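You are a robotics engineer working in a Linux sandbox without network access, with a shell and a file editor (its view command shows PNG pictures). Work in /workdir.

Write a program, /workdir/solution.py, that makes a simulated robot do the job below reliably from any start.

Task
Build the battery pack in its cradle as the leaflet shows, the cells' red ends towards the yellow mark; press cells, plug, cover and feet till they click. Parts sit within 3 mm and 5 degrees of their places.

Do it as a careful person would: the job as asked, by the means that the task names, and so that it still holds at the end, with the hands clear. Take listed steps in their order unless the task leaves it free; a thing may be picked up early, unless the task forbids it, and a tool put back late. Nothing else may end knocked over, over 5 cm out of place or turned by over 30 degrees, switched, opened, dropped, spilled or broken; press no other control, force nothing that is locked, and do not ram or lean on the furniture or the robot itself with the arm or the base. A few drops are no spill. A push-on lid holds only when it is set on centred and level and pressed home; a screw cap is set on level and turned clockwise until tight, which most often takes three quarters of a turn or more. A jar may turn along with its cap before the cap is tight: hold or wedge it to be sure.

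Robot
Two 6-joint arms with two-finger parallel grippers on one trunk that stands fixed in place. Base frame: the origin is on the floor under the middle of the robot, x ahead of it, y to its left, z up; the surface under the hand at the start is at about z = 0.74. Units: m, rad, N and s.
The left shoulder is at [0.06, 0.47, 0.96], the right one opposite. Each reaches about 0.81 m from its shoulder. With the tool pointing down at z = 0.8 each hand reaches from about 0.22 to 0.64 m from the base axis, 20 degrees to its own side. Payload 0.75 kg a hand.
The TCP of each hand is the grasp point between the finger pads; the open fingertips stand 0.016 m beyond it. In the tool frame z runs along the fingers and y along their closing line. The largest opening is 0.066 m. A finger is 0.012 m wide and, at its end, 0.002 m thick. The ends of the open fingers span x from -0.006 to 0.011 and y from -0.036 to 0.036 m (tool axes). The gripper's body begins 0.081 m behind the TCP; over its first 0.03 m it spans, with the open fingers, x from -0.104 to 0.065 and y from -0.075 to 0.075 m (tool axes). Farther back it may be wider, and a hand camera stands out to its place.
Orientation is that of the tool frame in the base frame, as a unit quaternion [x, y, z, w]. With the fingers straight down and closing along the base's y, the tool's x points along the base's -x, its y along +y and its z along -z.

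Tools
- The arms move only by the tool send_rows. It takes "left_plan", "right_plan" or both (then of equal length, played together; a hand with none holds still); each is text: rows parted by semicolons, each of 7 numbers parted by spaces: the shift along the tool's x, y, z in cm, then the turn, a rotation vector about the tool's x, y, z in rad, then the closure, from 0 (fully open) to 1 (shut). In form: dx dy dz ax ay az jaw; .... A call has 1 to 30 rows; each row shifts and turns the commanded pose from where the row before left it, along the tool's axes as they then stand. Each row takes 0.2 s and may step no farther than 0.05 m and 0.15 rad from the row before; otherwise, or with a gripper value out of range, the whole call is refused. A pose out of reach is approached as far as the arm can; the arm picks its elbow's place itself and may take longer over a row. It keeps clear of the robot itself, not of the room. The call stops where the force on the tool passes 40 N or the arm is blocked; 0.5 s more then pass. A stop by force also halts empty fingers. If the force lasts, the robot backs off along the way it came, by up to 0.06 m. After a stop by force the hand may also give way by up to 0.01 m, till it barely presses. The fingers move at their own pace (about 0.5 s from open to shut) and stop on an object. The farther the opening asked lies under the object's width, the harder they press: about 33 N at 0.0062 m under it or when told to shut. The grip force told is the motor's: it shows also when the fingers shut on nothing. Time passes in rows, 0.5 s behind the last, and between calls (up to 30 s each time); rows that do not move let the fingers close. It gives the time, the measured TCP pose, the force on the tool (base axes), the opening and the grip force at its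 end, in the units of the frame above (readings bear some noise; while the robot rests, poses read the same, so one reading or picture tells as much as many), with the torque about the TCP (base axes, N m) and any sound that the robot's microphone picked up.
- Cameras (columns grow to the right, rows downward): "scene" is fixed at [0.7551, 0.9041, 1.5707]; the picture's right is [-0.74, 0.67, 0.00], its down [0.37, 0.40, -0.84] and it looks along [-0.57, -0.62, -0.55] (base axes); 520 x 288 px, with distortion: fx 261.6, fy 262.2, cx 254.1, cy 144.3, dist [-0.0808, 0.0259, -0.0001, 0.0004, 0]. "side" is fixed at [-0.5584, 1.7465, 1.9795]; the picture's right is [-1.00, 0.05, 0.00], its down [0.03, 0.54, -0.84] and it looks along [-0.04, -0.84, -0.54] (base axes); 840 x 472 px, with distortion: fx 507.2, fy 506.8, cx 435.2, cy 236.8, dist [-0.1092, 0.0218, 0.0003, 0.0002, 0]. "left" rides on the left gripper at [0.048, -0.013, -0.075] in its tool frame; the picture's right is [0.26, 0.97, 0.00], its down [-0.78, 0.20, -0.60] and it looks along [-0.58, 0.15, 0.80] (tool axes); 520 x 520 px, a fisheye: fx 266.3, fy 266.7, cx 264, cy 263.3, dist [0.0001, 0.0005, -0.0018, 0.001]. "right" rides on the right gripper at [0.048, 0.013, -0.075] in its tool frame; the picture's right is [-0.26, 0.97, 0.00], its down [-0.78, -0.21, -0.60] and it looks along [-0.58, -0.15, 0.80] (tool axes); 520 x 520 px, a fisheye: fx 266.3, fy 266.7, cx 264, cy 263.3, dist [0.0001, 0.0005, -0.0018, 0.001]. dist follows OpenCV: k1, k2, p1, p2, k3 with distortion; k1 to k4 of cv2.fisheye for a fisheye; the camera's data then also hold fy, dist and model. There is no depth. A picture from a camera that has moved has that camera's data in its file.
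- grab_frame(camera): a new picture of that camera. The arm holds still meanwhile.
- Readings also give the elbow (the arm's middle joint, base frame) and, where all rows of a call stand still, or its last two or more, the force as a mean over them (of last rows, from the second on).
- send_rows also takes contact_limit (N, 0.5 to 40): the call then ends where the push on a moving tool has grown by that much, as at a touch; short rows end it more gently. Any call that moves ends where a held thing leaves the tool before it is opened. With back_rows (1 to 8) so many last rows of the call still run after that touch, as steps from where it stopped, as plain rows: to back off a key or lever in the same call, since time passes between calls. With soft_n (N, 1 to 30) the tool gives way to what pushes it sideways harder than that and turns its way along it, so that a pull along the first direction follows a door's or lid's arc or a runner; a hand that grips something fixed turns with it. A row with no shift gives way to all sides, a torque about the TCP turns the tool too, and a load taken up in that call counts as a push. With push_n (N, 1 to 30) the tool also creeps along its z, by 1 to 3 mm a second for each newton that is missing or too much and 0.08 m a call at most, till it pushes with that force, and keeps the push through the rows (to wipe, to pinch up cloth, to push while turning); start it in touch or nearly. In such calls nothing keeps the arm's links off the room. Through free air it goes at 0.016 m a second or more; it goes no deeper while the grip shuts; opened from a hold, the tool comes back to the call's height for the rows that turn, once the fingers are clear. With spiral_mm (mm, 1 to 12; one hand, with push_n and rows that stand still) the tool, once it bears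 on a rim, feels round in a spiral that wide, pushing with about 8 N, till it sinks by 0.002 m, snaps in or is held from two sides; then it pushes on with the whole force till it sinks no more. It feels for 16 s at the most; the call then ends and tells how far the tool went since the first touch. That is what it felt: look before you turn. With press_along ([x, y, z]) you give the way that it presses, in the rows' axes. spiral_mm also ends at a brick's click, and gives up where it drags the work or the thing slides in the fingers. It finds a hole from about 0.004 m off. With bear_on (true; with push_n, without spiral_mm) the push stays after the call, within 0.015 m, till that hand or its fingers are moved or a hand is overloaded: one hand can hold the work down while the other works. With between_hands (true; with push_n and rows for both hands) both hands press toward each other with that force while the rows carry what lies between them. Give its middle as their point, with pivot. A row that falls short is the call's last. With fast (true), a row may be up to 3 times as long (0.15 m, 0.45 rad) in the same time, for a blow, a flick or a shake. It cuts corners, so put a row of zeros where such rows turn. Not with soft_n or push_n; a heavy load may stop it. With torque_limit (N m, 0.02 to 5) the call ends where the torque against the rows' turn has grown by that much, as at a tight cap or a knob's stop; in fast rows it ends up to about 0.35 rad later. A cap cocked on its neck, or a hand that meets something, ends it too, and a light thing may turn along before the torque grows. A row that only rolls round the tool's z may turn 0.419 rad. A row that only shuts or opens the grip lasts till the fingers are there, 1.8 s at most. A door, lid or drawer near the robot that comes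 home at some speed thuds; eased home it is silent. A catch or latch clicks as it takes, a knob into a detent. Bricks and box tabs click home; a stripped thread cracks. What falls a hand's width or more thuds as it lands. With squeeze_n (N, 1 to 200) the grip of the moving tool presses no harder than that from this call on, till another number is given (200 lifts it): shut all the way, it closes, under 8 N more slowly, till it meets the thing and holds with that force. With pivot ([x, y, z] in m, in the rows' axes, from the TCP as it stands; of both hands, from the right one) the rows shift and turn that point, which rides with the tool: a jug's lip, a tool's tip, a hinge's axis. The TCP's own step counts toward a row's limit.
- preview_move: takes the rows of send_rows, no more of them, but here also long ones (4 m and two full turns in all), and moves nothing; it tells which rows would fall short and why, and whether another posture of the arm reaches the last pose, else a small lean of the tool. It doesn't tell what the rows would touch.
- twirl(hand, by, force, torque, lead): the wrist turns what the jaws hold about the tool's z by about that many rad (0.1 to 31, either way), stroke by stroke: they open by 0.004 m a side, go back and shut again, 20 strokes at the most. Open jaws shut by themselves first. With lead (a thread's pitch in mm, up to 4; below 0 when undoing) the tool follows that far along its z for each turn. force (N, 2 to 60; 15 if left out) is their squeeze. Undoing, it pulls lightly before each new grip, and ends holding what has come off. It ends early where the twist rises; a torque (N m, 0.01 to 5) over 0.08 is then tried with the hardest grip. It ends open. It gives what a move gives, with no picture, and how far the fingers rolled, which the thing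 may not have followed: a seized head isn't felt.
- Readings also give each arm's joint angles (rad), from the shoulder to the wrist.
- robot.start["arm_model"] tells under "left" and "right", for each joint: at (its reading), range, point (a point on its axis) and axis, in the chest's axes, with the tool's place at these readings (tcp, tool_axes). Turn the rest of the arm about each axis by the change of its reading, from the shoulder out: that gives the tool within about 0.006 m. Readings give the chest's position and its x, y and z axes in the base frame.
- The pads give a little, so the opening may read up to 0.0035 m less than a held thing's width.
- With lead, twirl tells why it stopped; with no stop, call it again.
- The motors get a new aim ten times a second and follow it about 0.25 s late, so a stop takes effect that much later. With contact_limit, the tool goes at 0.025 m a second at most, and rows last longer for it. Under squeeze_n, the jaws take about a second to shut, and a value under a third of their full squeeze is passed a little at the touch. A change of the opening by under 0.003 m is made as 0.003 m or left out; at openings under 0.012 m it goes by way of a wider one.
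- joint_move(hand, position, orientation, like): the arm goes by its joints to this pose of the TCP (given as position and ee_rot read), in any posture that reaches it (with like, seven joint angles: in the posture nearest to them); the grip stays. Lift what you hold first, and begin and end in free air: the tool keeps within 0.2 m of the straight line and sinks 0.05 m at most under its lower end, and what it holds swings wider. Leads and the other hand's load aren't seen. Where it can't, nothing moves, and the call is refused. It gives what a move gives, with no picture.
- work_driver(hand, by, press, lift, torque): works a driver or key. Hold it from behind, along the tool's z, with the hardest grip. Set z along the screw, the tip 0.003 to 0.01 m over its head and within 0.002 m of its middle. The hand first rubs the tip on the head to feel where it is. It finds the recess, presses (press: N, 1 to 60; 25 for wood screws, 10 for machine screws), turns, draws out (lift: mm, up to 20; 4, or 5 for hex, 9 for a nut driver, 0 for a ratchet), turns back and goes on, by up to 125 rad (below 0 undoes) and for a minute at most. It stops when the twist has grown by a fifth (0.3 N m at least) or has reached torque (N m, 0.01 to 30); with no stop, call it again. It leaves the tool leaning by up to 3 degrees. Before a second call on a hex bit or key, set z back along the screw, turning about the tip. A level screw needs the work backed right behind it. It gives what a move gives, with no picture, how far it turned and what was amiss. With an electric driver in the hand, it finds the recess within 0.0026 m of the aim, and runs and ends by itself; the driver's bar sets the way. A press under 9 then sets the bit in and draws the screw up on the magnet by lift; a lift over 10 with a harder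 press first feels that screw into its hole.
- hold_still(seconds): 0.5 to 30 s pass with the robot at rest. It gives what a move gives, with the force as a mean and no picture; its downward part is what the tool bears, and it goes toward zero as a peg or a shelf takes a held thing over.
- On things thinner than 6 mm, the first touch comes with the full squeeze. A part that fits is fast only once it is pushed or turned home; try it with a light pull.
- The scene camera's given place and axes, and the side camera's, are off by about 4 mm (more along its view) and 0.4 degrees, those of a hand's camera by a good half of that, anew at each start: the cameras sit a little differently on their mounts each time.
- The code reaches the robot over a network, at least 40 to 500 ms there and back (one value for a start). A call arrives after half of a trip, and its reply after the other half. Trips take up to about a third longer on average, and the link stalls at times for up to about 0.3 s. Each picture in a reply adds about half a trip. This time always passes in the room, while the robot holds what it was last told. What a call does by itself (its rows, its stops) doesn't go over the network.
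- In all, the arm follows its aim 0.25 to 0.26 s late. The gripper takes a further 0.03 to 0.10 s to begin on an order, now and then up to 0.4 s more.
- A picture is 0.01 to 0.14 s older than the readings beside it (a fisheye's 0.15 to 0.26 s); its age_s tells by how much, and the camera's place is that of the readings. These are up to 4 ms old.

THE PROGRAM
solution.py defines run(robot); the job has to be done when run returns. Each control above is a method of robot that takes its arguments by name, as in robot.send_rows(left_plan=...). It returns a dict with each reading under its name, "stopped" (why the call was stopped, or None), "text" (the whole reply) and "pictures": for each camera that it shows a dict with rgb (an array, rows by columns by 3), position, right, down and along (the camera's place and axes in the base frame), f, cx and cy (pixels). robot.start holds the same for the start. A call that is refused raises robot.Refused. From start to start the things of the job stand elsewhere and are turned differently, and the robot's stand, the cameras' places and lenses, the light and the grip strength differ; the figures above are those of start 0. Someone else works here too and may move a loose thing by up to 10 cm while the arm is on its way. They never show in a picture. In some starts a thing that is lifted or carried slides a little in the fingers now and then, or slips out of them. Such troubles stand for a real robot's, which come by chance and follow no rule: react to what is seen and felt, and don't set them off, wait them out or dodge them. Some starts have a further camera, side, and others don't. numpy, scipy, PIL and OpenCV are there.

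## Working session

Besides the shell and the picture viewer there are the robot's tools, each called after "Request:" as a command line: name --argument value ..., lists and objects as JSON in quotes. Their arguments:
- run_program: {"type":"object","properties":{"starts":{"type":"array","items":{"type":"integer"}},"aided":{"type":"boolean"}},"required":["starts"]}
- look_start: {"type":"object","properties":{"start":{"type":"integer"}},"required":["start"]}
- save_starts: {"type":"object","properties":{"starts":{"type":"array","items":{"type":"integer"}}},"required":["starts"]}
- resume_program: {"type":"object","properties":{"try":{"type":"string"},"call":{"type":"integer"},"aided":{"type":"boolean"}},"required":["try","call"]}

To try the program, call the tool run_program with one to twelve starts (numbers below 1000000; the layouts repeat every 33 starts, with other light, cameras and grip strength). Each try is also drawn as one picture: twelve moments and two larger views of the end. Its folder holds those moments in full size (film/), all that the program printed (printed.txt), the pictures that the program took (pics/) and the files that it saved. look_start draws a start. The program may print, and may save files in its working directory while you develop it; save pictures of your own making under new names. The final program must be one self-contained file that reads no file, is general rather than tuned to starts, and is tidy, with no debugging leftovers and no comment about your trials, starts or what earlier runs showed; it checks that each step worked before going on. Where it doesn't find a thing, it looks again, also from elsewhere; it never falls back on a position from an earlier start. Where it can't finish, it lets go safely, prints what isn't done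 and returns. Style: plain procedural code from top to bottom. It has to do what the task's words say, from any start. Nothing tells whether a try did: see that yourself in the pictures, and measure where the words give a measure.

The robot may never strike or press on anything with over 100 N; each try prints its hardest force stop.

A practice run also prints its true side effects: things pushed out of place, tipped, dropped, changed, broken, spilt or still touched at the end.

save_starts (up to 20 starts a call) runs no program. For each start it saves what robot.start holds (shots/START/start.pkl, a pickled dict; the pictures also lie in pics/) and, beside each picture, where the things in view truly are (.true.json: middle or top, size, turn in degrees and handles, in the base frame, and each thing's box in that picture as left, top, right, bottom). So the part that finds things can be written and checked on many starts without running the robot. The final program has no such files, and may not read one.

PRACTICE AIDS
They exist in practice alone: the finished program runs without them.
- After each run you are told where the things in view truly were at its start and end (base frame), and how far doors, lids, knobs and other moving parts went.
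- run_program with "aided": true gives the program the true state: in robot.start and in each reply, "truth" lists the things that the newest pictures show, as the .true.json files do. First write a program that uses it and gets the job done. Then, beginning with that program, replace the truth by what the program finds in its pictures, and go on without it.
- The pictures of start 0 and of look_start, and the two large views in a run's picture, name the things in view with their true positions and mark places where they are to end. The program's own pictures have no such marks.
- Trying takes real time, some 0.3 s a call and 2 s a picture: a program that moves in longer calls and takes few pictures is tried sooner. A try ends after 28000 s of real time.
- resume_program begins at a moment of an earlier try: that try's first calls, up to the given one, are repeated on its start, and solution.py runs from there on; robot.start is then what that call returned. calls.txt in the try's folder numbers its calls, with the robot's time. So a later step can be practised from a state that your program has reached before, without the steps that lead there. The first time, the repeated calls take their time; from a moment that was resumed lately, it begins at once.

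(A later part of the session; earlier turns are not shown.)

```bash
cd /workdir && cat build.sh && wc -l src/*.py && diff -rq src bak/src_042; ls runs | tail -5
```

```text
#!/bin/bash
# usage: build.sh [dev-file ...]  -> solution.py
cd /workdir
cat src/[a-z]_*.py "$@" > solution.py
cat src/[a-z]_*.py > lib.py
python3 -m py_compile solution.py
   324 src/a_base.py
   281 src/b_see.py
   159 src/c_shapes.py
   174 src/d_calib.py
   364 src/e_find.py
   277 src/f_plan.py
   441 src/g_act.py
   130 src/z_run.py
  2150 total
043_start207
043_start208
043_start209
043_start210
043_start212
```

```bash
cd /workdir && cat src/f_plan.py
```

```text
# ---------------------------------------------------------------- planning grasps

TIP = MM * np.array([[8.7, 0, 16.8], [0, 0, 15.4]])  # the corners of a fingertip
# Points on the hand's body, on the camera's stalk, on the bracket opposite to it and on the wrist.
BODY = MM * np.array([(x, y, z) for x in (-40, -20, 0, 20, 40) for y in np.linspace(-75, 75, 9) for z in (-78, -111)]
                     + [(x, y, z) for x in (50, 66) for y in (-26, -9, 9, 26) for z in (-64, -90)]
                     + [(x, y, z) for x, z in ((-60, -88), (-82, -81), (-104, -84), (-122, -115), (-100, -150))
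                        for y in (-30, -10, 10, 30)]
                     + [(x, y, z) for x in (-40, 0, 40) for y in (-40, 0, 40) for z in (-160, -200, -235)])


def finger_points(width):
    """Points on the fingers at that opening, in the tool frame."""
    fingers = []
    for back in (0, 2, 4, 7, 10, 14, 19, 25, 32, 40, 50, 60):
        near, far, out = 8.7 + 0.1 * back, -0.29 * back, 2 + 0.78 * back
        rim = np.array([(far, 0), (far, 2 + 0.1 * back), (near - 8, out), (near, out), (near, 0), (far, 0)])
        fingers += [(*(a + (b - a) * t), 16.3 - back) for a, b in zip(rim, rim[1:]) for t in (0, 0.33, 0.67)]
    fingers = MM * np.array(fingers) + [0, width / 2, 0]
    return np.vstack([fingers, fingers * [1, -1, 1]])


def grasp(turn, pitch, along, lowest, softness=1.0):
    """The tool in a thing's frame: turned about z and leaning between its fingers by these degrees,
    its tips so many mm along the thing and their lowest corner at that height. With a small softness (m),
    it is that corner which lies there, rather than the tips' middle."""
    R = rz(turn * DEG) @ ry(pitch * DEG) @ DOWN
    tip = TIP @ R.T
    middle = np.average(tip, 0, np.exp(-tip[:, 2] / softness))
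    return pose(R, np.array([along, 0, lowest]) * MM - [*middle[:2], tip[:, 2].min()])


def grasps(turns, pitches, alongs, lowest, softness=1.0):
    return np.array([grasp(turn, pitch, along, lowest, softness)
                     for turn in turns for pitch in pitches for along in alongs])


PITCHES = range(-42, 37, 6)
GRASPS = {
    'shell': grasps((0, 180), PITCHES, range(-75, 76, 15), 1.5),
    'cover': grasps((0, 180), PITCHES, range(-75, 76, 15), 4),
    'cell': grasps((0, 180), PITCHES, (-10, -5, 0, 5, 10), -3.2),
    'board': grasps((0, 180), PITCHES, (-30, -15, 0, 15, 30), 13),
    'plug': np.array([pose(ry(a * DEG) @ rz(turn * DEG) @ DOWN) @ shift(-0.004, 0, -0.012)
                      for a in range(-180, 180, 6) for turn in (0, 180)]
                     + [pose(ry(a * DEG) @ rz(np.pi / 2)) @ G
                        for a in (0, 90, 180, 270) for G in grasps((0, 180), PITCHES, (0,), -3)]),
    'foot': grasps((0, 180, 90, 270), PITCHES, (0,), 7),
}
SIZE = {'shell': (238, 58, 18), 'cover': (220, 58, 16), 'cell': (65, 18, 18), 'board': (124, 2, 18),
        'plug': (16, 40, 20), 'foot': (24, 14, 12)}
LEEWAY = 0.011  # by how much the fingers open beyond a thing to take it


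def thickness(kind, G):
    """How thick the thing is between the fingers, for a grasp G."""
    return SIZE[kind][np.abs(G[:3, 1]).argmax()] * MM


def widened(heights, size):
    return cv2.dilate(heights, cv2.getStructuringElement(cv2.MORPH_ELLIPSE, (size, size)))


def terrain(*but):
    """The height map, widened a little and a lot."""
    heights = height_map(*but)
    return [widened(heights, size) for size in (3, 9, 25)]


def sinking(heights, poses, points):
    """For each pose, how deep the lowest of its points lies under the map."""
    moved = (points @ poses[:, :3, :3].transpose(0, 2, 1) + poses[:, None, :3, 3] - MAP[0, 0]).astype(np.float32)
    u, v = (np.clip(moved[..., i] / MM + 0.5, 0, heights.shape[1 - i] - 1).astype(int) for i in (0, 1))
    return (heights[v, u] - moved[..., 2]).max(1)


def reach_cost(hand, poses, spare=0.003):
    """Infinite for poses with less slack than spare; grows with the tool's lean, a flat view and towards the limits."""
    wrist, room = wrist_of(hand, poses), slack(hand, poses)
    distance = np.linalg.norm(wrist, axis=1)
    heading = np.arctan2(wrist[:, 1], wrist[:, 0])
    dip = np.arctan2(-wrist[:, 2], np.hypot(wrist[:, 0], wrist[:, 1]))
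    dip += np.arccos(np.clip(distance / (UPPER_ARM + FOREARM), 0, 1))
    forearm = np.stack([np.cos(heading) * np.cos(dip), np.sin(heading) * np.cos(dip), -np.sin(dip)], 1)
    local = np.einsum('nij,ni->nj', poses[:, :3, :3], forearm)
    roll = np.abs(np.arctan2(local[:, 1], -local[:, 0]))
    lean = np.arccos(np.clip(-poses[:, 2, 2], -1, 1))
    cost = 0.6 * (lean / (30 * DEG)) ** 2 + np.clip((0.016 - room) / 0.009, 0, None) ** 2
    cost += np.clip((0.003 - room) / 0.0015, 0, None) ** 2 + np.clip((roll - 2.5) / 0.3, 0, None) ** 2
    cost += np.clip((np.abs(poses[:, 2, 1]) - np.sin(37 * DEG)) / 0.02, 0, None) ** 2  # one finger far under the other
    cost += np.clip((np.arccos(-poses[:, 2, :3] @ MOUNT[hand][:3, 2]) - 45 * DEG) / (16 * DEG), 0, None) ** 2
    good = (room > spare) & (distance > 0.24) & (local[:, 2] < 0.88) & (roll < 2.8) & (lean < 50 * DEG)
    doubtful = good & (poses[:, 0, 3] < TRUNK[0] + 0.24)
    body = BODY @ poses[doubtful][:, :3:2, :3].transpose(0, 2, 1) + poses[doubtful][:, None, :3:2, 3]
    good[doubtful] = ~(body < TRUNK).all(2).any(1)
    return np.where(good, cost, np.inf)


def touch_cost(maps, poses, width):
    """Grows with how near the gripper, at that opening, comes to anything."""
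    fingers = finger_points(min(width, WIDEST))
    deep = lambda heights, points, margin, most: np.clip((sinking(heights, poses, points) + margin) / MM, 0, most)
    return (0.8 * deep(maps[0], fingers, 0, 15) + 0.15 * deep(maps[1], fingers, 0, 15)
            + 0.4 * deep(maps[1], BODY, 0.004, 30) + 0.08 * deep(maps[2], BODY, 0.015, 30))


def variants(kind, X, rolls, either_way):
    """The poses that stand for the same place."""
    if kind == 'cell':
        return [X @ pose(rx(roll * DEG)) for roll in rolls]
    return [X, X @ pose(rz(np.pi))] if either_way and kind in ('cover', 'board', 'foot') else [X]


def stand_costs(hand, kind, places, maps, leeway, spare=0.003):
    """For each grasp, the least cost of holding the thing at one of the places, and which place that is."""
    G = GRASPS[kind]
    poses = (np.array(places)[:, None] @ G).reshape(-1, 4, 4)
    cost = reach_cost(hand, poses, spare)
    widths = np.tile([thickness(kind, g) for g in G], len(places)) if maps else []
    for width in np.unique(widths):
        chosen = np.isfinite(cost) & (widths == width)
        if chosen.any():
            cost[chosen] += touch_cost(maps, poses[chosen], width + leeway)
    cost = cost.reshape(len(places), -1)
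    return cost.min(0), cost.argmin(0)


PICK_ROLLS = (0, -12, 12, -24, 24, -32, 32, -38, 38, -40, 40, -43, 43)
SEAT_ROLLS = (0, -7, 7, -14, 14, -21, 21)


def pick_costs(kind, X, maps):
    """For each hand: the cost of each grasp on a thing at X, and the thing's pose that goes with it."""
    tips = (GRASPS[kind] @ [*TIP.mean(0), 1])[:, 0]
    off_centre = (tips / {'cell': 0.022, 'shell': 0.036 / np.sqrt(1 + len(known('cell', True)))}.get(kind, 0.045)) ** 2
    picks, places = {}, np.array(variants(kind, X, PICK_ROLLS, False))
    if kind == 'cell':  # the bench stops the lower finger early; the upper one rolls the cell towards it
        places = np.array([shift(*X[:3, 1] * -0.006 * np.sin(roll * DEG)) @ V for roll, V in zip(PICK_ROLLS, places)])
    if kind == 'shell' and X[2, 3] > TABLE + 0.003:  # no bench keeps the fingertips from reaching under it
        places = shift(z=0.002) @ places
    for hand in HANDS:
        cost, which = stand_costs(hand, kind, places, maps, LEEWAY, -0.001 if kind == 'cell' else 0.003)
        picks[hand] = cost + off_centre, places[which]
    for hand, failed in S['failed']:
        alike = np.abs(picks[hand][1] @ GRASPS[kind] - failed) @ [0.02, 0.02, 0.02, 1] < 0.015
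        picks[hand][0][alike.all(1)] += 3
    return picks


def put_costs(kind, places, maps, weight=1.0):
    costs = {hand: stand_costs(hand, kind, places, maps, 0.003) for hand in HANDS}
    return {hand: (weight * cost, np.array(places)[which]) for hand, (cost, which) in costs.items()}


def best_move(kind, picks, puts):
    """The cheapest way to take a thing from one place to the other with one grasp."""
    hand = min(HANDS, key=lambda hand: (picks[hand][0] + puts[hand][0]).min())
    total = picks[hand][0] + puts[hand][0]
    i = total.argmin()
    return {'cost': total[i], 'hand': hand, 'grasp': GRASPS[kind][i], 'from': picks[hand][1][i], 'to': puts[hand][1][i]}


def resting(kind, X, x, y, yaw):
    """The pose of a thing that lies like X, at that spot on the bench."""
    R = rz(yaw - yaw_of(X @ pose(rz(np.pi / 2)))) @ X[:3, :3] if kind == 'plug' else rz(yaw)
    low = 0.009 if kind == 'cell' else -(corners(SOLIDS[kind][0]) @ R.T)[:, 2].min()
    return pose(R, (x, y, TABLE + low))


def free_places(kind, heights):
    """Some hundred places on the bare bench with room for the thing and the fingers: (x, y, yaw, room) each."""
    room = cv2.distanceTransform(np.uint8(S['bare'] & (heights < MM)), cv2.DIST_L2, 3) * MM
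    length, width = np.array(SIZE[kind][1::-1] if kind == 'plug' else SIZE[kind][:2]) * MM
    spots = MAP[::15, ::15].reshape(-1, 3)
    spots = spots[(np.hypot(spots[:, 0] - 0.06, np.abs(spots[:, 1]) - 0.47) < 0.66) & (room[::15, ::15].ravel() > 0.03)]
    places = []
    for yaw in np.arange(0, 360, 15) * DEG:
        spine = np.linspace(-1, 1, 9)[:, None] * (length - width) / 2 * rz(yaw + np.pi / 2 * (kind == 'plug'))[:2, 0]
        least = sample(room, (spots[:, None, :2] + spine - MAP[0, 0, :2]) / MM).min(1) - width / 2
        places += [(x, y, yaw, margin) for (x, y, _), margin in zip(spots, least)
                   if margin > (0.004 if kind in LARGE else 0.022)]
    return np.random.default_rng(len(S['failed'])).permutation(places)[:700]


def plug_turns(kind, X):
    """The turns about its length that bring a plug one quarter nearer to standing."""
    angle = np.arctan2(X[2, 0], X[2, 2])
    if kind != 'plug' or abs(angle) < 45 * DEG:
        return []
    return [np.sign(angle) * np.pi / 2] if abs(angle) < 135 * DEG else [np.pi / 2, -np.pi / 2]


def onward_cost(kind, rest, seat_puts, maps):
    """What it costs to bring a thing on from the bench."""
    picks = pick_costs(kind, rest, maps)
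    costs = [picks[hand][0][(rest @ pose(ry(turn)) @ GRASPS[kind])[:, 2, 2] < -np.cos(56 * DEG)].min()
             for turn in plug_turns(kind, rest) for hand in HANDS]
    return min(costs) + 10 if costs else best_move(kind, picks, seat_puts)['cost']


def crowding(X):
    """From 0 to 1: how much a thing at X takes of the room that the shell needs to be turned on the bench."""
    return max([1 - np.linalg.norm((shell['pose'] - X)[:2, 3]) / 0.22 for shell in known('shell', False)] + [0])


def plan_detour(thing, picks, seat_puts, maps, turn):
    """The cheapest move to a spot on the bench, from where the thing goes on; a plug is turned on the way."""
    kind, X = thing['kind'], thing['pose'] @ pose(ry(turn))

    def judge(rest, room, maps):
        places = variants(kind, rest, (0, -12, 12, -24, 24), False)
        if turn:  # set down on its edge, a plug falls the last bit by itself
            places = [resting(kind, rest @ pose(ry(-0.2 * turn)), *rest[:2, 3], yaw_of(rest @ pose(rz(np.pi / 2))))]
        first = best_move(kind, picks, put_costs(kind, places, maps))
        then = min(onward_cost(kind, rest, seat_puts, maps), 40) if np.isfinite(first['cost']) else 0
        way = np.linalg.norm(rest[:2, 3] - X[:2, 3]) + 0.5 * np.linalg.norm(rest[:2, 3] - S['cradle'][:2, 3])
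        cost = first['cost'] + then + 2 * way + 0.03 / room + 6 * crowding(rest) * (kind != 'shell')
        return dict(first, cost=cost, rest=rest, room=room, spot=True)

    rough = [judge(resting(kind, X, x, y, yaw), room, None) for x, y, yaw, room in free_places(kind, maps[0])]
    fine = [judge(plan['rest'], plan['room'], maps) for plan in sorted(rough, key=lambda plan: plan['cost'])[:25]]
    return min(fine, key=lambda plan: plan['cost'], default={'cost': np.inf})


def plan_seating(things, seats, park=False):
    """The best next move that brings one of the things towards one of the seats, or off the cradle."""
    kind = things[0]['kind']
    maps = terrain(*filter(in_the_way, things))
    weight = 2.5 if kind == 'shell' else 1.5
    puts = [put_costs(kind, variants(kind, seat, SEAT_ROLLS, True), maps, weight) for seat in seats]
    plans, starts = [], []
    for thing in things:
        picks = pick_costs(kind, thing['pose'], terrain(thing))
        starts.append((min(picks[hand][0].min() for hand in HANDS), thing, picks))
        if not park:
            plans += [dict(best_move(kind, picks, put), thing=thing, seat=i, spot=False) for i, put in enumerate(puts)]
    ease = [min(put[hand][0].min() for hand in HANDS) for put in puts]
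    best = min(plans, key=lambda plan: plan['cost'] - ease[plan['seat']],
               default={'cost': np.inf, 'seat': 0, 'spot': False})
    if best['cost'] - ease[best['seat']] > 5:
        _, thing, picks = min(starts, key=lambda start: start[0])
        for turn in plug_turns(kind, thing['pose']) + [0.0]:
            if turn or best['cost'] > 12 or not best['spot']:
                detour = plan_detour(thing, picks, puts[best['seat']], terrain(thing), turn)
                if detour['cost'] + 2 < best['cost']:
                    best = dict(detour, thing=thing, seat=best['seat'])
    return best


def cheapest(options, maps, width):
    """Of the poses for each hand, the hand and pose that cost least, with that cost."""
    best = (np.inf, None, None)
    for hand, poses in options.items():
        if len(poses):
            cost = reach_cost(hand, np.array(poses)) + touch_cost(maps, np.array(poses), width)
            best = min(best, (cost.min(), hand, poses[cost.argmin()]), key=lambda option: option[0])
    return best


# ---------------------------------------------------------------- the seats, in the shell's frame

FAR_ROW = [shift(x, 0.0145, 0.0127) for x in (-0.07, 0, 0.07)]
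NEAR_ROW = [shift(x, -0.0145, 0.0127) for x in (-0.07, 0, 0.07)]
BOARD_SEAT = shift(z=0.003)
PLUG_SEAT = shift(0.1195, 0, 0.0135)
COVER_SEAT = shift(z=0.008)
FOOT_SEATS = [COVER_SEAT @ shift(x, 0, 0.0162) for x in (-0.078, 0.078)]
SHELL_SEAT = shift(-0.009)  # in the cradle's frame


def in_the_way(thing):
    """Whether a loose thing lies where the shell has to go."""
    spine = np.linspace(-1, 1, 9)[:, None] * [SOLIDS[thing['kind']][0][1] * MM, 0, 0]
    line = apply(inv(S['cradle']) @ thing['pose'], spine)
    return (np.abs(line[:, :2]) < (0.135, 0.05)).all(1).any()
```

```bash
cd /workdir && cat src/g_act.py
```

```text
# ---------------------------------------------------------------- moving about

def underside(kind):
    """Points along the lower and upper rims of a thing."""
    low, high = np.reshape(SOLIDS[kind][0], (3, 2)).T * MM
    return np.array([(x, y, z) for x in np.linspace(low[0], high[0], int((high[0] - low[0]) / 0.012) + 2)
                     for y in np.linspace(low[1], high[1], 3) for z in (low[2], high[2])])


def travel(hand, goal, held=None):
    """Goes to the pose, no higher than is needed to pass over everything; tells whether it got there."""
    points = np.vstack([finger_points(max(opening(hand), S['jaw'][hand])), BODY])
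    if held:
        points = np.vstack([points, apply(held['grip'], underside(held['kind']))])
    path = np.array([tool(hand)] + route(hand, tool(hand), goal, 0.015))
    heights = widened(np.maximum(height_map(held), np.clip(2 * S['strangers'], 0.012, 0.135)), 25)
    clearance = 0.04 if held and held['kind'] in LARGE else 0.018
    z = path[:, 2, 3] + np.clip(sinking(heights, path, points) + clearance, 0, None)
    z = np.maximum.reduce([z, np.r_[z[1:], 0], np.r_[0, z[:-1]]])
    z = np.minimum(np.maximum.accumulate(z), np.maximum.accumulate(z[::-1])[::-1])
    high = [pulled_in(hand, shift(z=height - M[2, 3]) @ M) for M, height in zip(path, z)]
    first = high[:1] * 2 if z[0] - path[0, 2, 3] > 0.004 else []
    last = high[-1:] * 2 if z[-1] - goal[2, 3] > 0.004 else []
    return move(hand, *first, *high[1:-1][::1 if held else 2], *last, goal)


def carry(hand, goal, thing):
    """Travels with the thing, going higher if the arm is stopped; tells whether the fingers still hold it."""
    if not travel(hand, goal, thing) and holds(hand, thing):
        rise(hand, 0.04)
        travel(hand, goal, thing)
    return holds(hand, thing)


def settle(hand, goal, across, height, pace=0.012, free=True):
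    """Moves straight to the pose and tries again while the tool misses it by more than across or height."""
    for _ in range(5):
        if not move(hand, goal, pace=pace, free=free):
            return False
        miss = (tool(hand) - goal)[:3, 3]
        if np.hypot(miss[0], miss[1]) < across and abs(miss[2]) < height:
            break
    return True


def rise(hand, height):
    return move(hand, pulled_in(hand, shift(z=height) @ tool(hand)), pace=0.012, free=False)


def go_to_rest(hand):
    S['jaw'][hand] = WIDEST
    if np.linalg.norm(tool(hand)[:3, 3] - rest_pose(hand)[:3, 3]) > 0.03 and not travel(hand, rest_pose(hand)):
        rise(hand, 0.08)
        travel(hand, rest_pose(hand))


def look_around():
    """Finds all loose things anew."""
    for hand in HANDS:
        go_to_rest(hand)
    survey(overview())
    move_both({hand: [rest_pose(hand)] for hand in HANDS})


# ---------------------------------------------------------------- measuring from close by

def close_views(point, count):
    """Pictures of the point from near by and from different sides."""
    options = {hand: [view_pose(hand, point, distance, yaw * DEG, tilt)
                      for distance in (0.16, 0.22) for yaw in range(0, 360, 30) for tilt in (0, 16)] for hand in HANDS}
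    options = {hand: [M for M in poses if in_reach(hand, M)] for hand, poses in options.items()}
    pictures, maps = [], terrain()
    for _ in range(count):
        cost, hand, M = cheapest(options, maps, WIDEST)
        if cost > 8:
            break
        go_to_rest(OTHER[hand])
        S['jaw'][hand] = WIDEST
        travel(hand, M)
        pictures.append(look(hand))
        options = {hand: [other for other in options[hand]
                          if np.linalg.norm(((other - M) @ mount(hand))[:2, 3]) > 0.05]}
    return pictures


def inspect(thing):
    """Finds a small thing anew from near by; tells whether it is there."""
    kind, point = thing['kind'], thing['pose'][:3, 3]
    pictures = close_views(point, 2)
    if pictures:
        S['things'] = [one for one in S['things'] if one is not thing]
        count = len(S['things'])
        find(pictures, kind, point[:2], (0.06, 0.06))
        return len(S['things']) > count
    return True


def search_closely(kind):
    """Looks from near by for things that the overview has not shown: where they last were, and at the cradle."""
    points = [np.r_[thing['pose'][:2, 3], CRADLE_TOP] for thing in lost(kind)[:2]]
    for point in points + list(apply(S['cradle'], [(0.06, 0, 0.01), (-0.06, 0, 0.01)])):
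        pictures = close_views(point, 2) if missing(kind) else []
        if pictures:
            find(pictures, kind, point[:2], (0.15, 0.15))


def track(picture, thing):
    """Measures a resting thing anew; tells whether it is about where it was thought to be."""
    kind, boxes, start = thing['kind'], others(thing), thing['pose']
    height, lean = 0.0012, 0.03 if kind == 'cell' else 0.01
    if kind == 'foot' and start[2, 3] < TABLE + 0.003:  # its outline tells little about its height
        height, start = 0.0003, shift(z=TABLE - start[2, 3]) @ start
    result = refit([picture], kind, start, 0.002, height, lean, boxes)
    if result['share'] < 0.7:
        start = scan(picture, SHAPES[kind], start, 0.009, 10 * DEG, boxes)
        result = clearly_better(result, refit([picture], kind, start, 0.003, height, lean, boxes))
    if result['share'] < 0.6 and kind in MAY_LIE_HIGH:
        result = clearly_better(result, refit_askew([picture], kind, thing['pose'], boxes))
    if result['share'] < (0.4 if kind == 'foot' else 0.5) or result['count'] < 14:
        return False
    thing['pose'] = result['pose']
    return True


def squeezed(grip):
    """The pose in the tool frame that a thing takes when the fingers shut on it."""
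    axis = np.abs(grip[1, :3]).argmax()
    side = grip[:3, axis] * np.sign(grip[1, axis])
    turn = rot(np.cross(side, [0, 1, 0]))
    at_tips = apply(inv(grip), TIP.mean(0)) * (np.arange(3) != axis)
    return pose(turn @ grip[:3, :3], TIP.mean(0) - turn @ grip[:3, :3] @ at_tips)


def fit_held(picture, thing, shapes, slide, turn, tilts=(0,)):
    """The best fit to a thing in the fingers that may have slid and turned by that much, after one of the tilts."""
    kind, grip = thing['kind'], thing['grip']
    closing = np.abs(grip[1, :3]) > 0.7
    spread = np.r_[np.where(closing, 0.0005, slide), np.where(closing, turn, 1 * DEG)]
    if kind == 'cell':
        spread[3] = 1e-5
    if kind == 'foot':  # its outline tells little about how deep it sits between the fingers, or how it leans
        spread[np.abs(grip[2, :3]).argmax()], spread[3:] = 0.0002, 0.5 * DEG
    tips = inv(grip) @ shift(*TIP.mean(0))
    starts = [thing['pose'] @ tips @ pose(ry(tilt * DEG)) @ inv(tips) for tilt in tilts]
    boxes, radii = others() if kind == 'shell' else (), (16, 12, 9, 7) * (slide > MM) + (5, 3, 2, 2)
    fits = [fit([picture], shape, start, spread, boxes, radii) for shape in shapes for start in starts]
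    return max(fits, key=lambda result: result['count'])


def measure_grip(picture, thing):
    """Measures how the thing lies between the fingers; tells whether it is seen there."""
    kind, frame = thing['kind'], true_pose(picture['hand'], picture['tool'])
    thing['pose'] = frame @ thing['grip']
    follow_shell()
    shapes = {'foot': [held_foot_shape(thing['pose'])], 'plug': HELD_PLUG_SHAPES}.get(kind, [SHAPES[kind]])
    result = fit_held(picture, thing, shapes + SHADED_SHAPES.get(kind, []), 0.0008, 1 * DEG)
    result = clearly_better(result, fit_held(picture, thing, shapes, 0.005, 8 * DEG))
    if result['share'] < 0.8 and kind in MAY_LIE_HIGH:
        result = clearly_better(result, fit_held(picture, thing, shapes, 0.005, 8 * DEG, (-30, -20, -10, 10, 20, 30)))
    if result['share'] < (0.35 if kind == 'foot' else 0.45) or result['count'] < 10:
        return False
    thing['grip'] = inv(frame) @ result['pose']
    return True


def measure_station(picture, kind, held=None):
    """Where this picture has the frame of that kind's seats, or None if the shell is gone.

    It keeps track of the shell's play in the cradle."""
    cradle, = known('cradle')
    frame = true_pose(picture['hand'], picture['tool'])
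    boxes = [bulk(dict(held, pose=frame @ held['grip']), 1.5 * MM)] if held else []
    boxes += others(held, cradle)
    pack = [bulk(thing, MM) for thing in known('shell', True) + known('cover', True)]
    good = lambda result: result['share'] > 0.45 and result['count'] > 25
    spread = np.array([0.0008] * 3 + [0.004] * 3)
    plate = fit([picture], cradle_shape, cradle['pose'], spread, boxes + pack, (5, 3, 2, 2))
    change = plate['pose'] @ inv(cradle['pose']) if good(plate) else np.eye(4)
    if kind == 'shell':
        return change @ cradle['pose']
    start = change @ seat_frame(kind)
    result = fit([picture], shell_shape, start, [0.0009, 0.0006, 0.0002, 0.001, 0.001, 0.004], boxes, (6, 4, 3, 2, 2))
    S['doubt'] |= result['share'] < 0.6 and result['in view'] > 30
    if not good(result):
        return None if result['share'] < 0.2 and result['in view'] > 30 and not known('cover', True) else start
    sure = good(plate) * (1 - np.diag(np.linalg.inv(plate['info'] + np.diag(spread ** -2))) / spread ** 2)
    x, y, _, _, _, turn = untwist(inv(start) @ result['pose']) * sure
    known('shell')[0]['pose'] = seat_frame(kind) @ lying(x, y, 0, turn)
    follow_shell()
    return result['pose']


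def relative_to_seat(kind, place, X):
    """The pose X in the frame of a seat at that place, for a symmetric thing the nearer way round."""
    return max((inv(one) @ X for one in variants(kind, place, (0,), True)), key=lambda offset: offset[0, 0])


def offset_from_seat(picture, thing, seat):
    """The thing's pose relative to its seat, or None if it is not seen near there."""
    kind = thing['kind']
    station = measure_station(picture, kind)
    if station is None:
        return None
    start = station @ (seat if kind == 'board' else inv(seat_frame(kind)) @ thing['pose'])
    height, lean = (0.0007, 0.02) if kind in ('foot', 'board') else (0.003, 0.05)
    boxes = others(thing, *known('cradle'))
    result = refit([picture], kind, upright(start) if kind == 'cell' else start, 0.003, height, lean, boxes)
    if kind == 'board' and result['share'] < 0.75:
        result = clearly_better(result, refit_askew([picture], kind, start, boxes))
    if result['share'] < 0.4 or result['count'] < 12:
        return None
    return relative_to_seat(kind, station @ seat, result['pose'])


# ---------------------------------------------------------------- taking and putting

def holds(hand, thing):
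    width = thickness(thing['kind'], inv(thing['grip']))
    return not S['slipped'] and width - 0.005 < opening(hand) < width + 0.004


def widest_release(hand, thing):
    """The opening to let go with: as wide as there is room for, since a finger that grazes the pack may tip it."""
    widths, heights = thickness(thing['kind'], inv(thing['grip'])) + np.arange(4, 27, 2) * MM, height_map(thing)
    sunk = shift(z=-0.002) @ tool(hand)  # the hand may sink once the thing no longer bears it
    depths = np.maximum.accumulate([max(sinking(heights, sunk[None], finger_points(width))[0], 0) for width in widths])
    return widths[max((depths < min(depths[0], 2.5 * MM) + 0.3 * MM).sum() - 3, 0)]


def let_go(hand, thing):
    if thing['kind'] in ('foot', 'plug') and holds(hand, thing):  # the arm would spring back and pull it out
        push(hand, np.array([0, 0, -1.0]), 1)
    elif thing['kind'] != 'board':
        relax(hand)
    thing['pose'] = tool(hand) @ thing['grip']
    set_jaw(hand, widest_release(hand, thing))
    least = thickness(thing['kind'], inv(thing['grip'])) + 0.004
    if least + 0.002 < opening(hand) < S['jaw'][hand] - 0.001:  # the fingers have met something and would wedge
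        set_jaw(hand, least)
    rise(hand, 0.02)
    S['jaw'][hand] = WIDEST
    rise(hand, 0.025)


def take(plan):
    """Picks the thing up as planned; tells whether the hand holds it."""
    hand, thing, G = plan['hand'], plan['thing'], plan['grasp']
    kind, planned = thing['kind'], thing['pose']
    in_thing = inv(planned) @ plan['from'] @ G
    go_to_rest(OTHER[hand])
    S['jaw'][hand] = WIDEST
    there = travel(hand, shift(z=0.06) @ planned @ in_thing)
    for height in (0.03, 0.018):
        if not there or not track(look(hand), thing):
            return start_over(hand, planned @ in_thing)
        miss = untwist(inv(planned) @ thing['pose'])
        if np.linalg.norm(miss[:3]) > 0.01 or np.linalg.norm(miss[3:]) > 12 * DEG:
            return False
        goal = thing['pose'] @ in_thing
        if height < 0.02:
            S['jaw'][hand] = min(thickness(kind, G) + LEEWAY, WIDEST)
        there = settle(hand, shift(z=height) @ goal, 0.0013 if height < 0.02 else 0.01, 0.01)
    if not there or not settle(hand, goal, 0.003, 0.0013, 0.006, False):
        return start_over(hand, goal)
    if kind == 'cell' and abs(goal[2, 1]) > 0.34:  # the lower finger has to stay on the bench while it closes
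        push(hand, np.array([0, 0, -2.0]), 2, 0.002)
        set_jaw(hand, 0.023)
        push(hand, np.array([0, 0, -2.0]), 2, 0.002)
    set_jaw(hand, 0)
    at_pick, S['slipped'] = tool(hand), False
    thing['grip'] = squeezed(inv(at_pick) @ goal @ inv(G))
    if holds(hand, thing) and rise(hand, 0.03):
        if measure_grip(look(hand), thing) or kind == 'foot':  # a foot may not stand out against the bench
            return True
        move(hand, at_pick, pace=0.007, free=False)
    let_go(hand, thing)
    return start_over(hand, goal)


def start_over(hand, grasp_pose):
    """Notes that a grasp has failed and looks at everything again."""
    S['failed'].append((hand, grasp_pose))
    rise(hand, 0.03)
    look_around()
    return False


def set_down(plan):
    """Puts the held thing on a free spot of the bench."""
    hand, thing = plan['hand'], plan['thing']
    goal = lambda height: shift(z=height) @ plan['to'] @ inv(thing['grip'])
    if carry(hand, goal(0.025), thing):
        measure_grip(look(hand), thing)
        move(hand, goal(0.008))
        move(hand, goal(0), pace=0.004, free=False)
        push(hand, np.array([0, 0, -2.0]), 2, 0.001)
    let_go(hand, thing)
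    thing['pose'] = plan['rest']
    follow_shell()
    if S['slipped'] or not track(look(hand), thing) and thing['kind'] != 'plug':
        look_around()


# How high over its seat a thing is still free, where it begins to bear, under which height it is
# surely past the seat's rim, and under which it is as good as home.
MOUTH = {'shell': 0.011, 'cell': 0.016, 'board': 0.015, 'plug': 0.009, 'cover': 0.012, 'foot': 0.008}
BEARS = {'shell': 0.0, 'cell': 0.004, 'board': 0.002, 'plug': 0.002, 'cover': 0.003, 'foot': 0.002}
ENTERED = {'shell': 0.0022, 'cell': 0.008, 'board': 0.0055, 'plug': 0.0045, 'cover': 0.0034, 'foot': 0.0028}
HOME = {'shell': 0.0018, 'cell': 0.003, 'board': 0.0055, 'plug': 0.003, 'cover': 0.0025, 'foot': 0.0012}
TOP = {'cell': 9, 'plug': 10, 'cover': 16, 'foot': 12}  # mm over its origin; only these kinds click


def press(hand, forces, clicks):
    """Bears down with each force in turn, till more than so many clicks have been heard."""
    for force in forces:
        if S['clicks'] > clicks or push(hand, np.array([0, 0, -force]), 3, 0.0015)['stopped']:
            break


def press_with_fingertips(thing, place):
    """Presses on the top of a thing that lies loose in its seat; tells whether it is home."""
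    kind, clicks, heights = thing['kind'], S['clicks'], []
    for along in {'cover': (0, -45, 45), 'cell': (0, -12, 12)}.get(kind, (0, 0)):
        poses = grasps((0, 180) if kind == 'cell' else (0, 90, 180, 270), PITCHES, (along,), TOP[kind] + 5, 0.7 * MM)
        cost, hand, goal = cheapest(dict.fromkeys(HANDS, place @ poses), terrain(thing), 0)
        if cost > 10:
            continue
        go_to_rest(OTHER[hand])
        S['jaw'][hand] = 0
        if travel(hand, shift(z=0.02) @ goal) and settle(hand, shift(z=0.004) @ goal, 0.001, 0.003):
            move(hand, shift(z=-0.002) @ goal, pace=0.003, free=False)
            press(hand, (4, 10, 16) if kind == 'cell' else (4, 10, 16, 21), clicks)
            heights.append(tool(hand)[2, 3] - goal[2, 3] + 0.005)
            relax(hand)
        rise(hand, 0.03)
        if S['clicks'] > clicks:
            return True
    return max(np.abs(heights), default=1) < 0.002


def lower_into_seat(hand, thing, seat):
    """Brings the held thing down into the seat and presses it; tells whether it has gone in."""
    kind, clicks = thing['kind'], S['clicks']
    inward = -0.7 * MM * unit(wrist_of(hand, tool(hand))[:2])  # the arm drifts outward as it comes down
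    goal = lambda height: shift(*inward, height) @ place @ inv(thing['grip'])
    offset = lambda: (tool(hand) @ thing['grip'] - place)[:3, 3]
    within = lambda height, across: offset()[2] < height and np.hypot(*offset()[:2]) < across
    clicked = lambda: S['clicks'] > clicks and within(MOUTH[kind], 0.008)
    for height, across in ((MOUTH[kind] + 0.003, 0.003), (MOUTH[kind], 0.0008)):
        picture = look(hand)
        seen = measure_grip(picture, thing) or kind not in LARGE
        station = measure_station(picture, kind, thing)
        if station is None or not seen:
            return False
        place = station @ seat
        settle(hand, goal(height), across, 0.003)
        if not holds(hand, thing):
            return False
    if not within(MOUTH[kind] + 0.0047, 0.0055):  # something keeps it from the seat's mouth
        rise(hand, 0.01)
        return False
    move(hand, goal(BEARS[kind]), pace=0.003, free=False)
    for last in (False, True):
        press(hand, (3, 8), clicks)
        if kind in TOP and offset()[2] < ENTERED[kind]:
            press(hand, (14, 20), clicks)
        if last or clicked() or within(HOME[kind], 0.0021 if kind == 'shell' else 0.003) or not holds(hand, thing):
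            break
        feel_round(hand)
    entered = clicked() or within((HOME if kind == 'foot' else ENTERED)[kind], 0.006 if kind == 'cell' else 0.003)
    if entered and kind == 'board':  # it drops the last bit in its guides, as the fingers cannot open between the cells
        relax(hand)
        settle(hand, goal(0.0058), 0.003, 0.0016, free=False)
        entered = offset()[2] < 0.0085
    if not entered:
        relax(hand)
        rise(hand, max(MOUTH[kind] + 0.004 - offset()[2], 0))
    return entered


def lies_in_seat(kind, offset, across):
    """Whether a thing at that offset from its seat needs no more than a press."""
    low = offset[2, 3] < {'cover': 0.0045, 'cell': 0.0065}.get(kind, 0.01)
    if kind in ('shell', 'board'):
        low = raised(kind, offset) < 0.004
    level = kind != 'cell' or abs(offset[2, 0]) < 3.5 * DEG
    return low and level and np.abs(offset[:2, 3]).max() < across and abs(yaw_of(offset)) < 5 * DEG


def press_home(picture, thing, seat):
    """Presses the thing home if the picture shows it lying in the seat; tells whether it is seen at all."""
    kind = thing['kind']
    offset = offset_from_seat(picture, thing, seat)
    thing['checked'] = True
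    if offset is None:
        return False
    thing['pose'] = seat_frame(kind) @ seat @ offset
    if lies_in_seat(kind, offset, 0.004 if kind in ('cell', 'cover') else 0.0027):
        if kind not in TOP or press_with_fingertips(thing, seat_frame(kind) @ seat):
            mark_placed(thing, seat)
    return True


def put_in(plan, seat):
    """Brings the held thing into its seat, presses it home and checks it; tells whether it seemed to go in."""
    hand, thing = plan['hand'], plan['thing']
    kind, clicks, entered = thing['kind'], S['clicks'], False
    as_held = inv(seat_frame(kind)) @ plan['to']
    carry(hand, shift(z=MOUTH[kind] + 0.018) @ plan['to'] @ inv(thing['grip']), thing)
    for _ in range(8 if kind == 'board' else 4):
        entered = entered or holds(hand, thing) and lower_into_seat(hand, thing, as_held)
        S['doubt'] |= not entered  # drawing it out again may have lifted the shell
    if not entered and holds(hand, thing):
        back = plan['to' if kind == 'shell' and in_the_way(dict(thing, pose=plan['from'])) else 'from']
        set_down(dict(plan, to=back, rest=back))
    else:
        let_go(hand, thing)
    if entered and kind == 'shell':  # it is checked from several sides
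        mark_placed(thing, seat)
        S['doubt'] = True
    elif entered and S['clicks'] > clicks and kind in TOP:
        mark_placed(thing, seat)
        measure_station(look(hand), kind)
    elif entered and not press_home(look(hand), thing, seat):
        S['doubt'] = True
    if S['doubt']:
        look_around()
    return entered


def fill_from_near(kind, seat):
    """Presses home a thing that has fallen into the seat; tells whether the seat is filled."""
    for thing in known(kind, False):
        offset = relative_to_seat(kind, seat_frame(kind) @ seat, thing['pose'])
        if not thing.get('checked') and lies_in_seat(kind, offset, 0.006):
            for picture in close_views(thing['pose'][:3, 3], 1):
                press_home(picture, thing, seat)
            return thing['placed']
    return False
```

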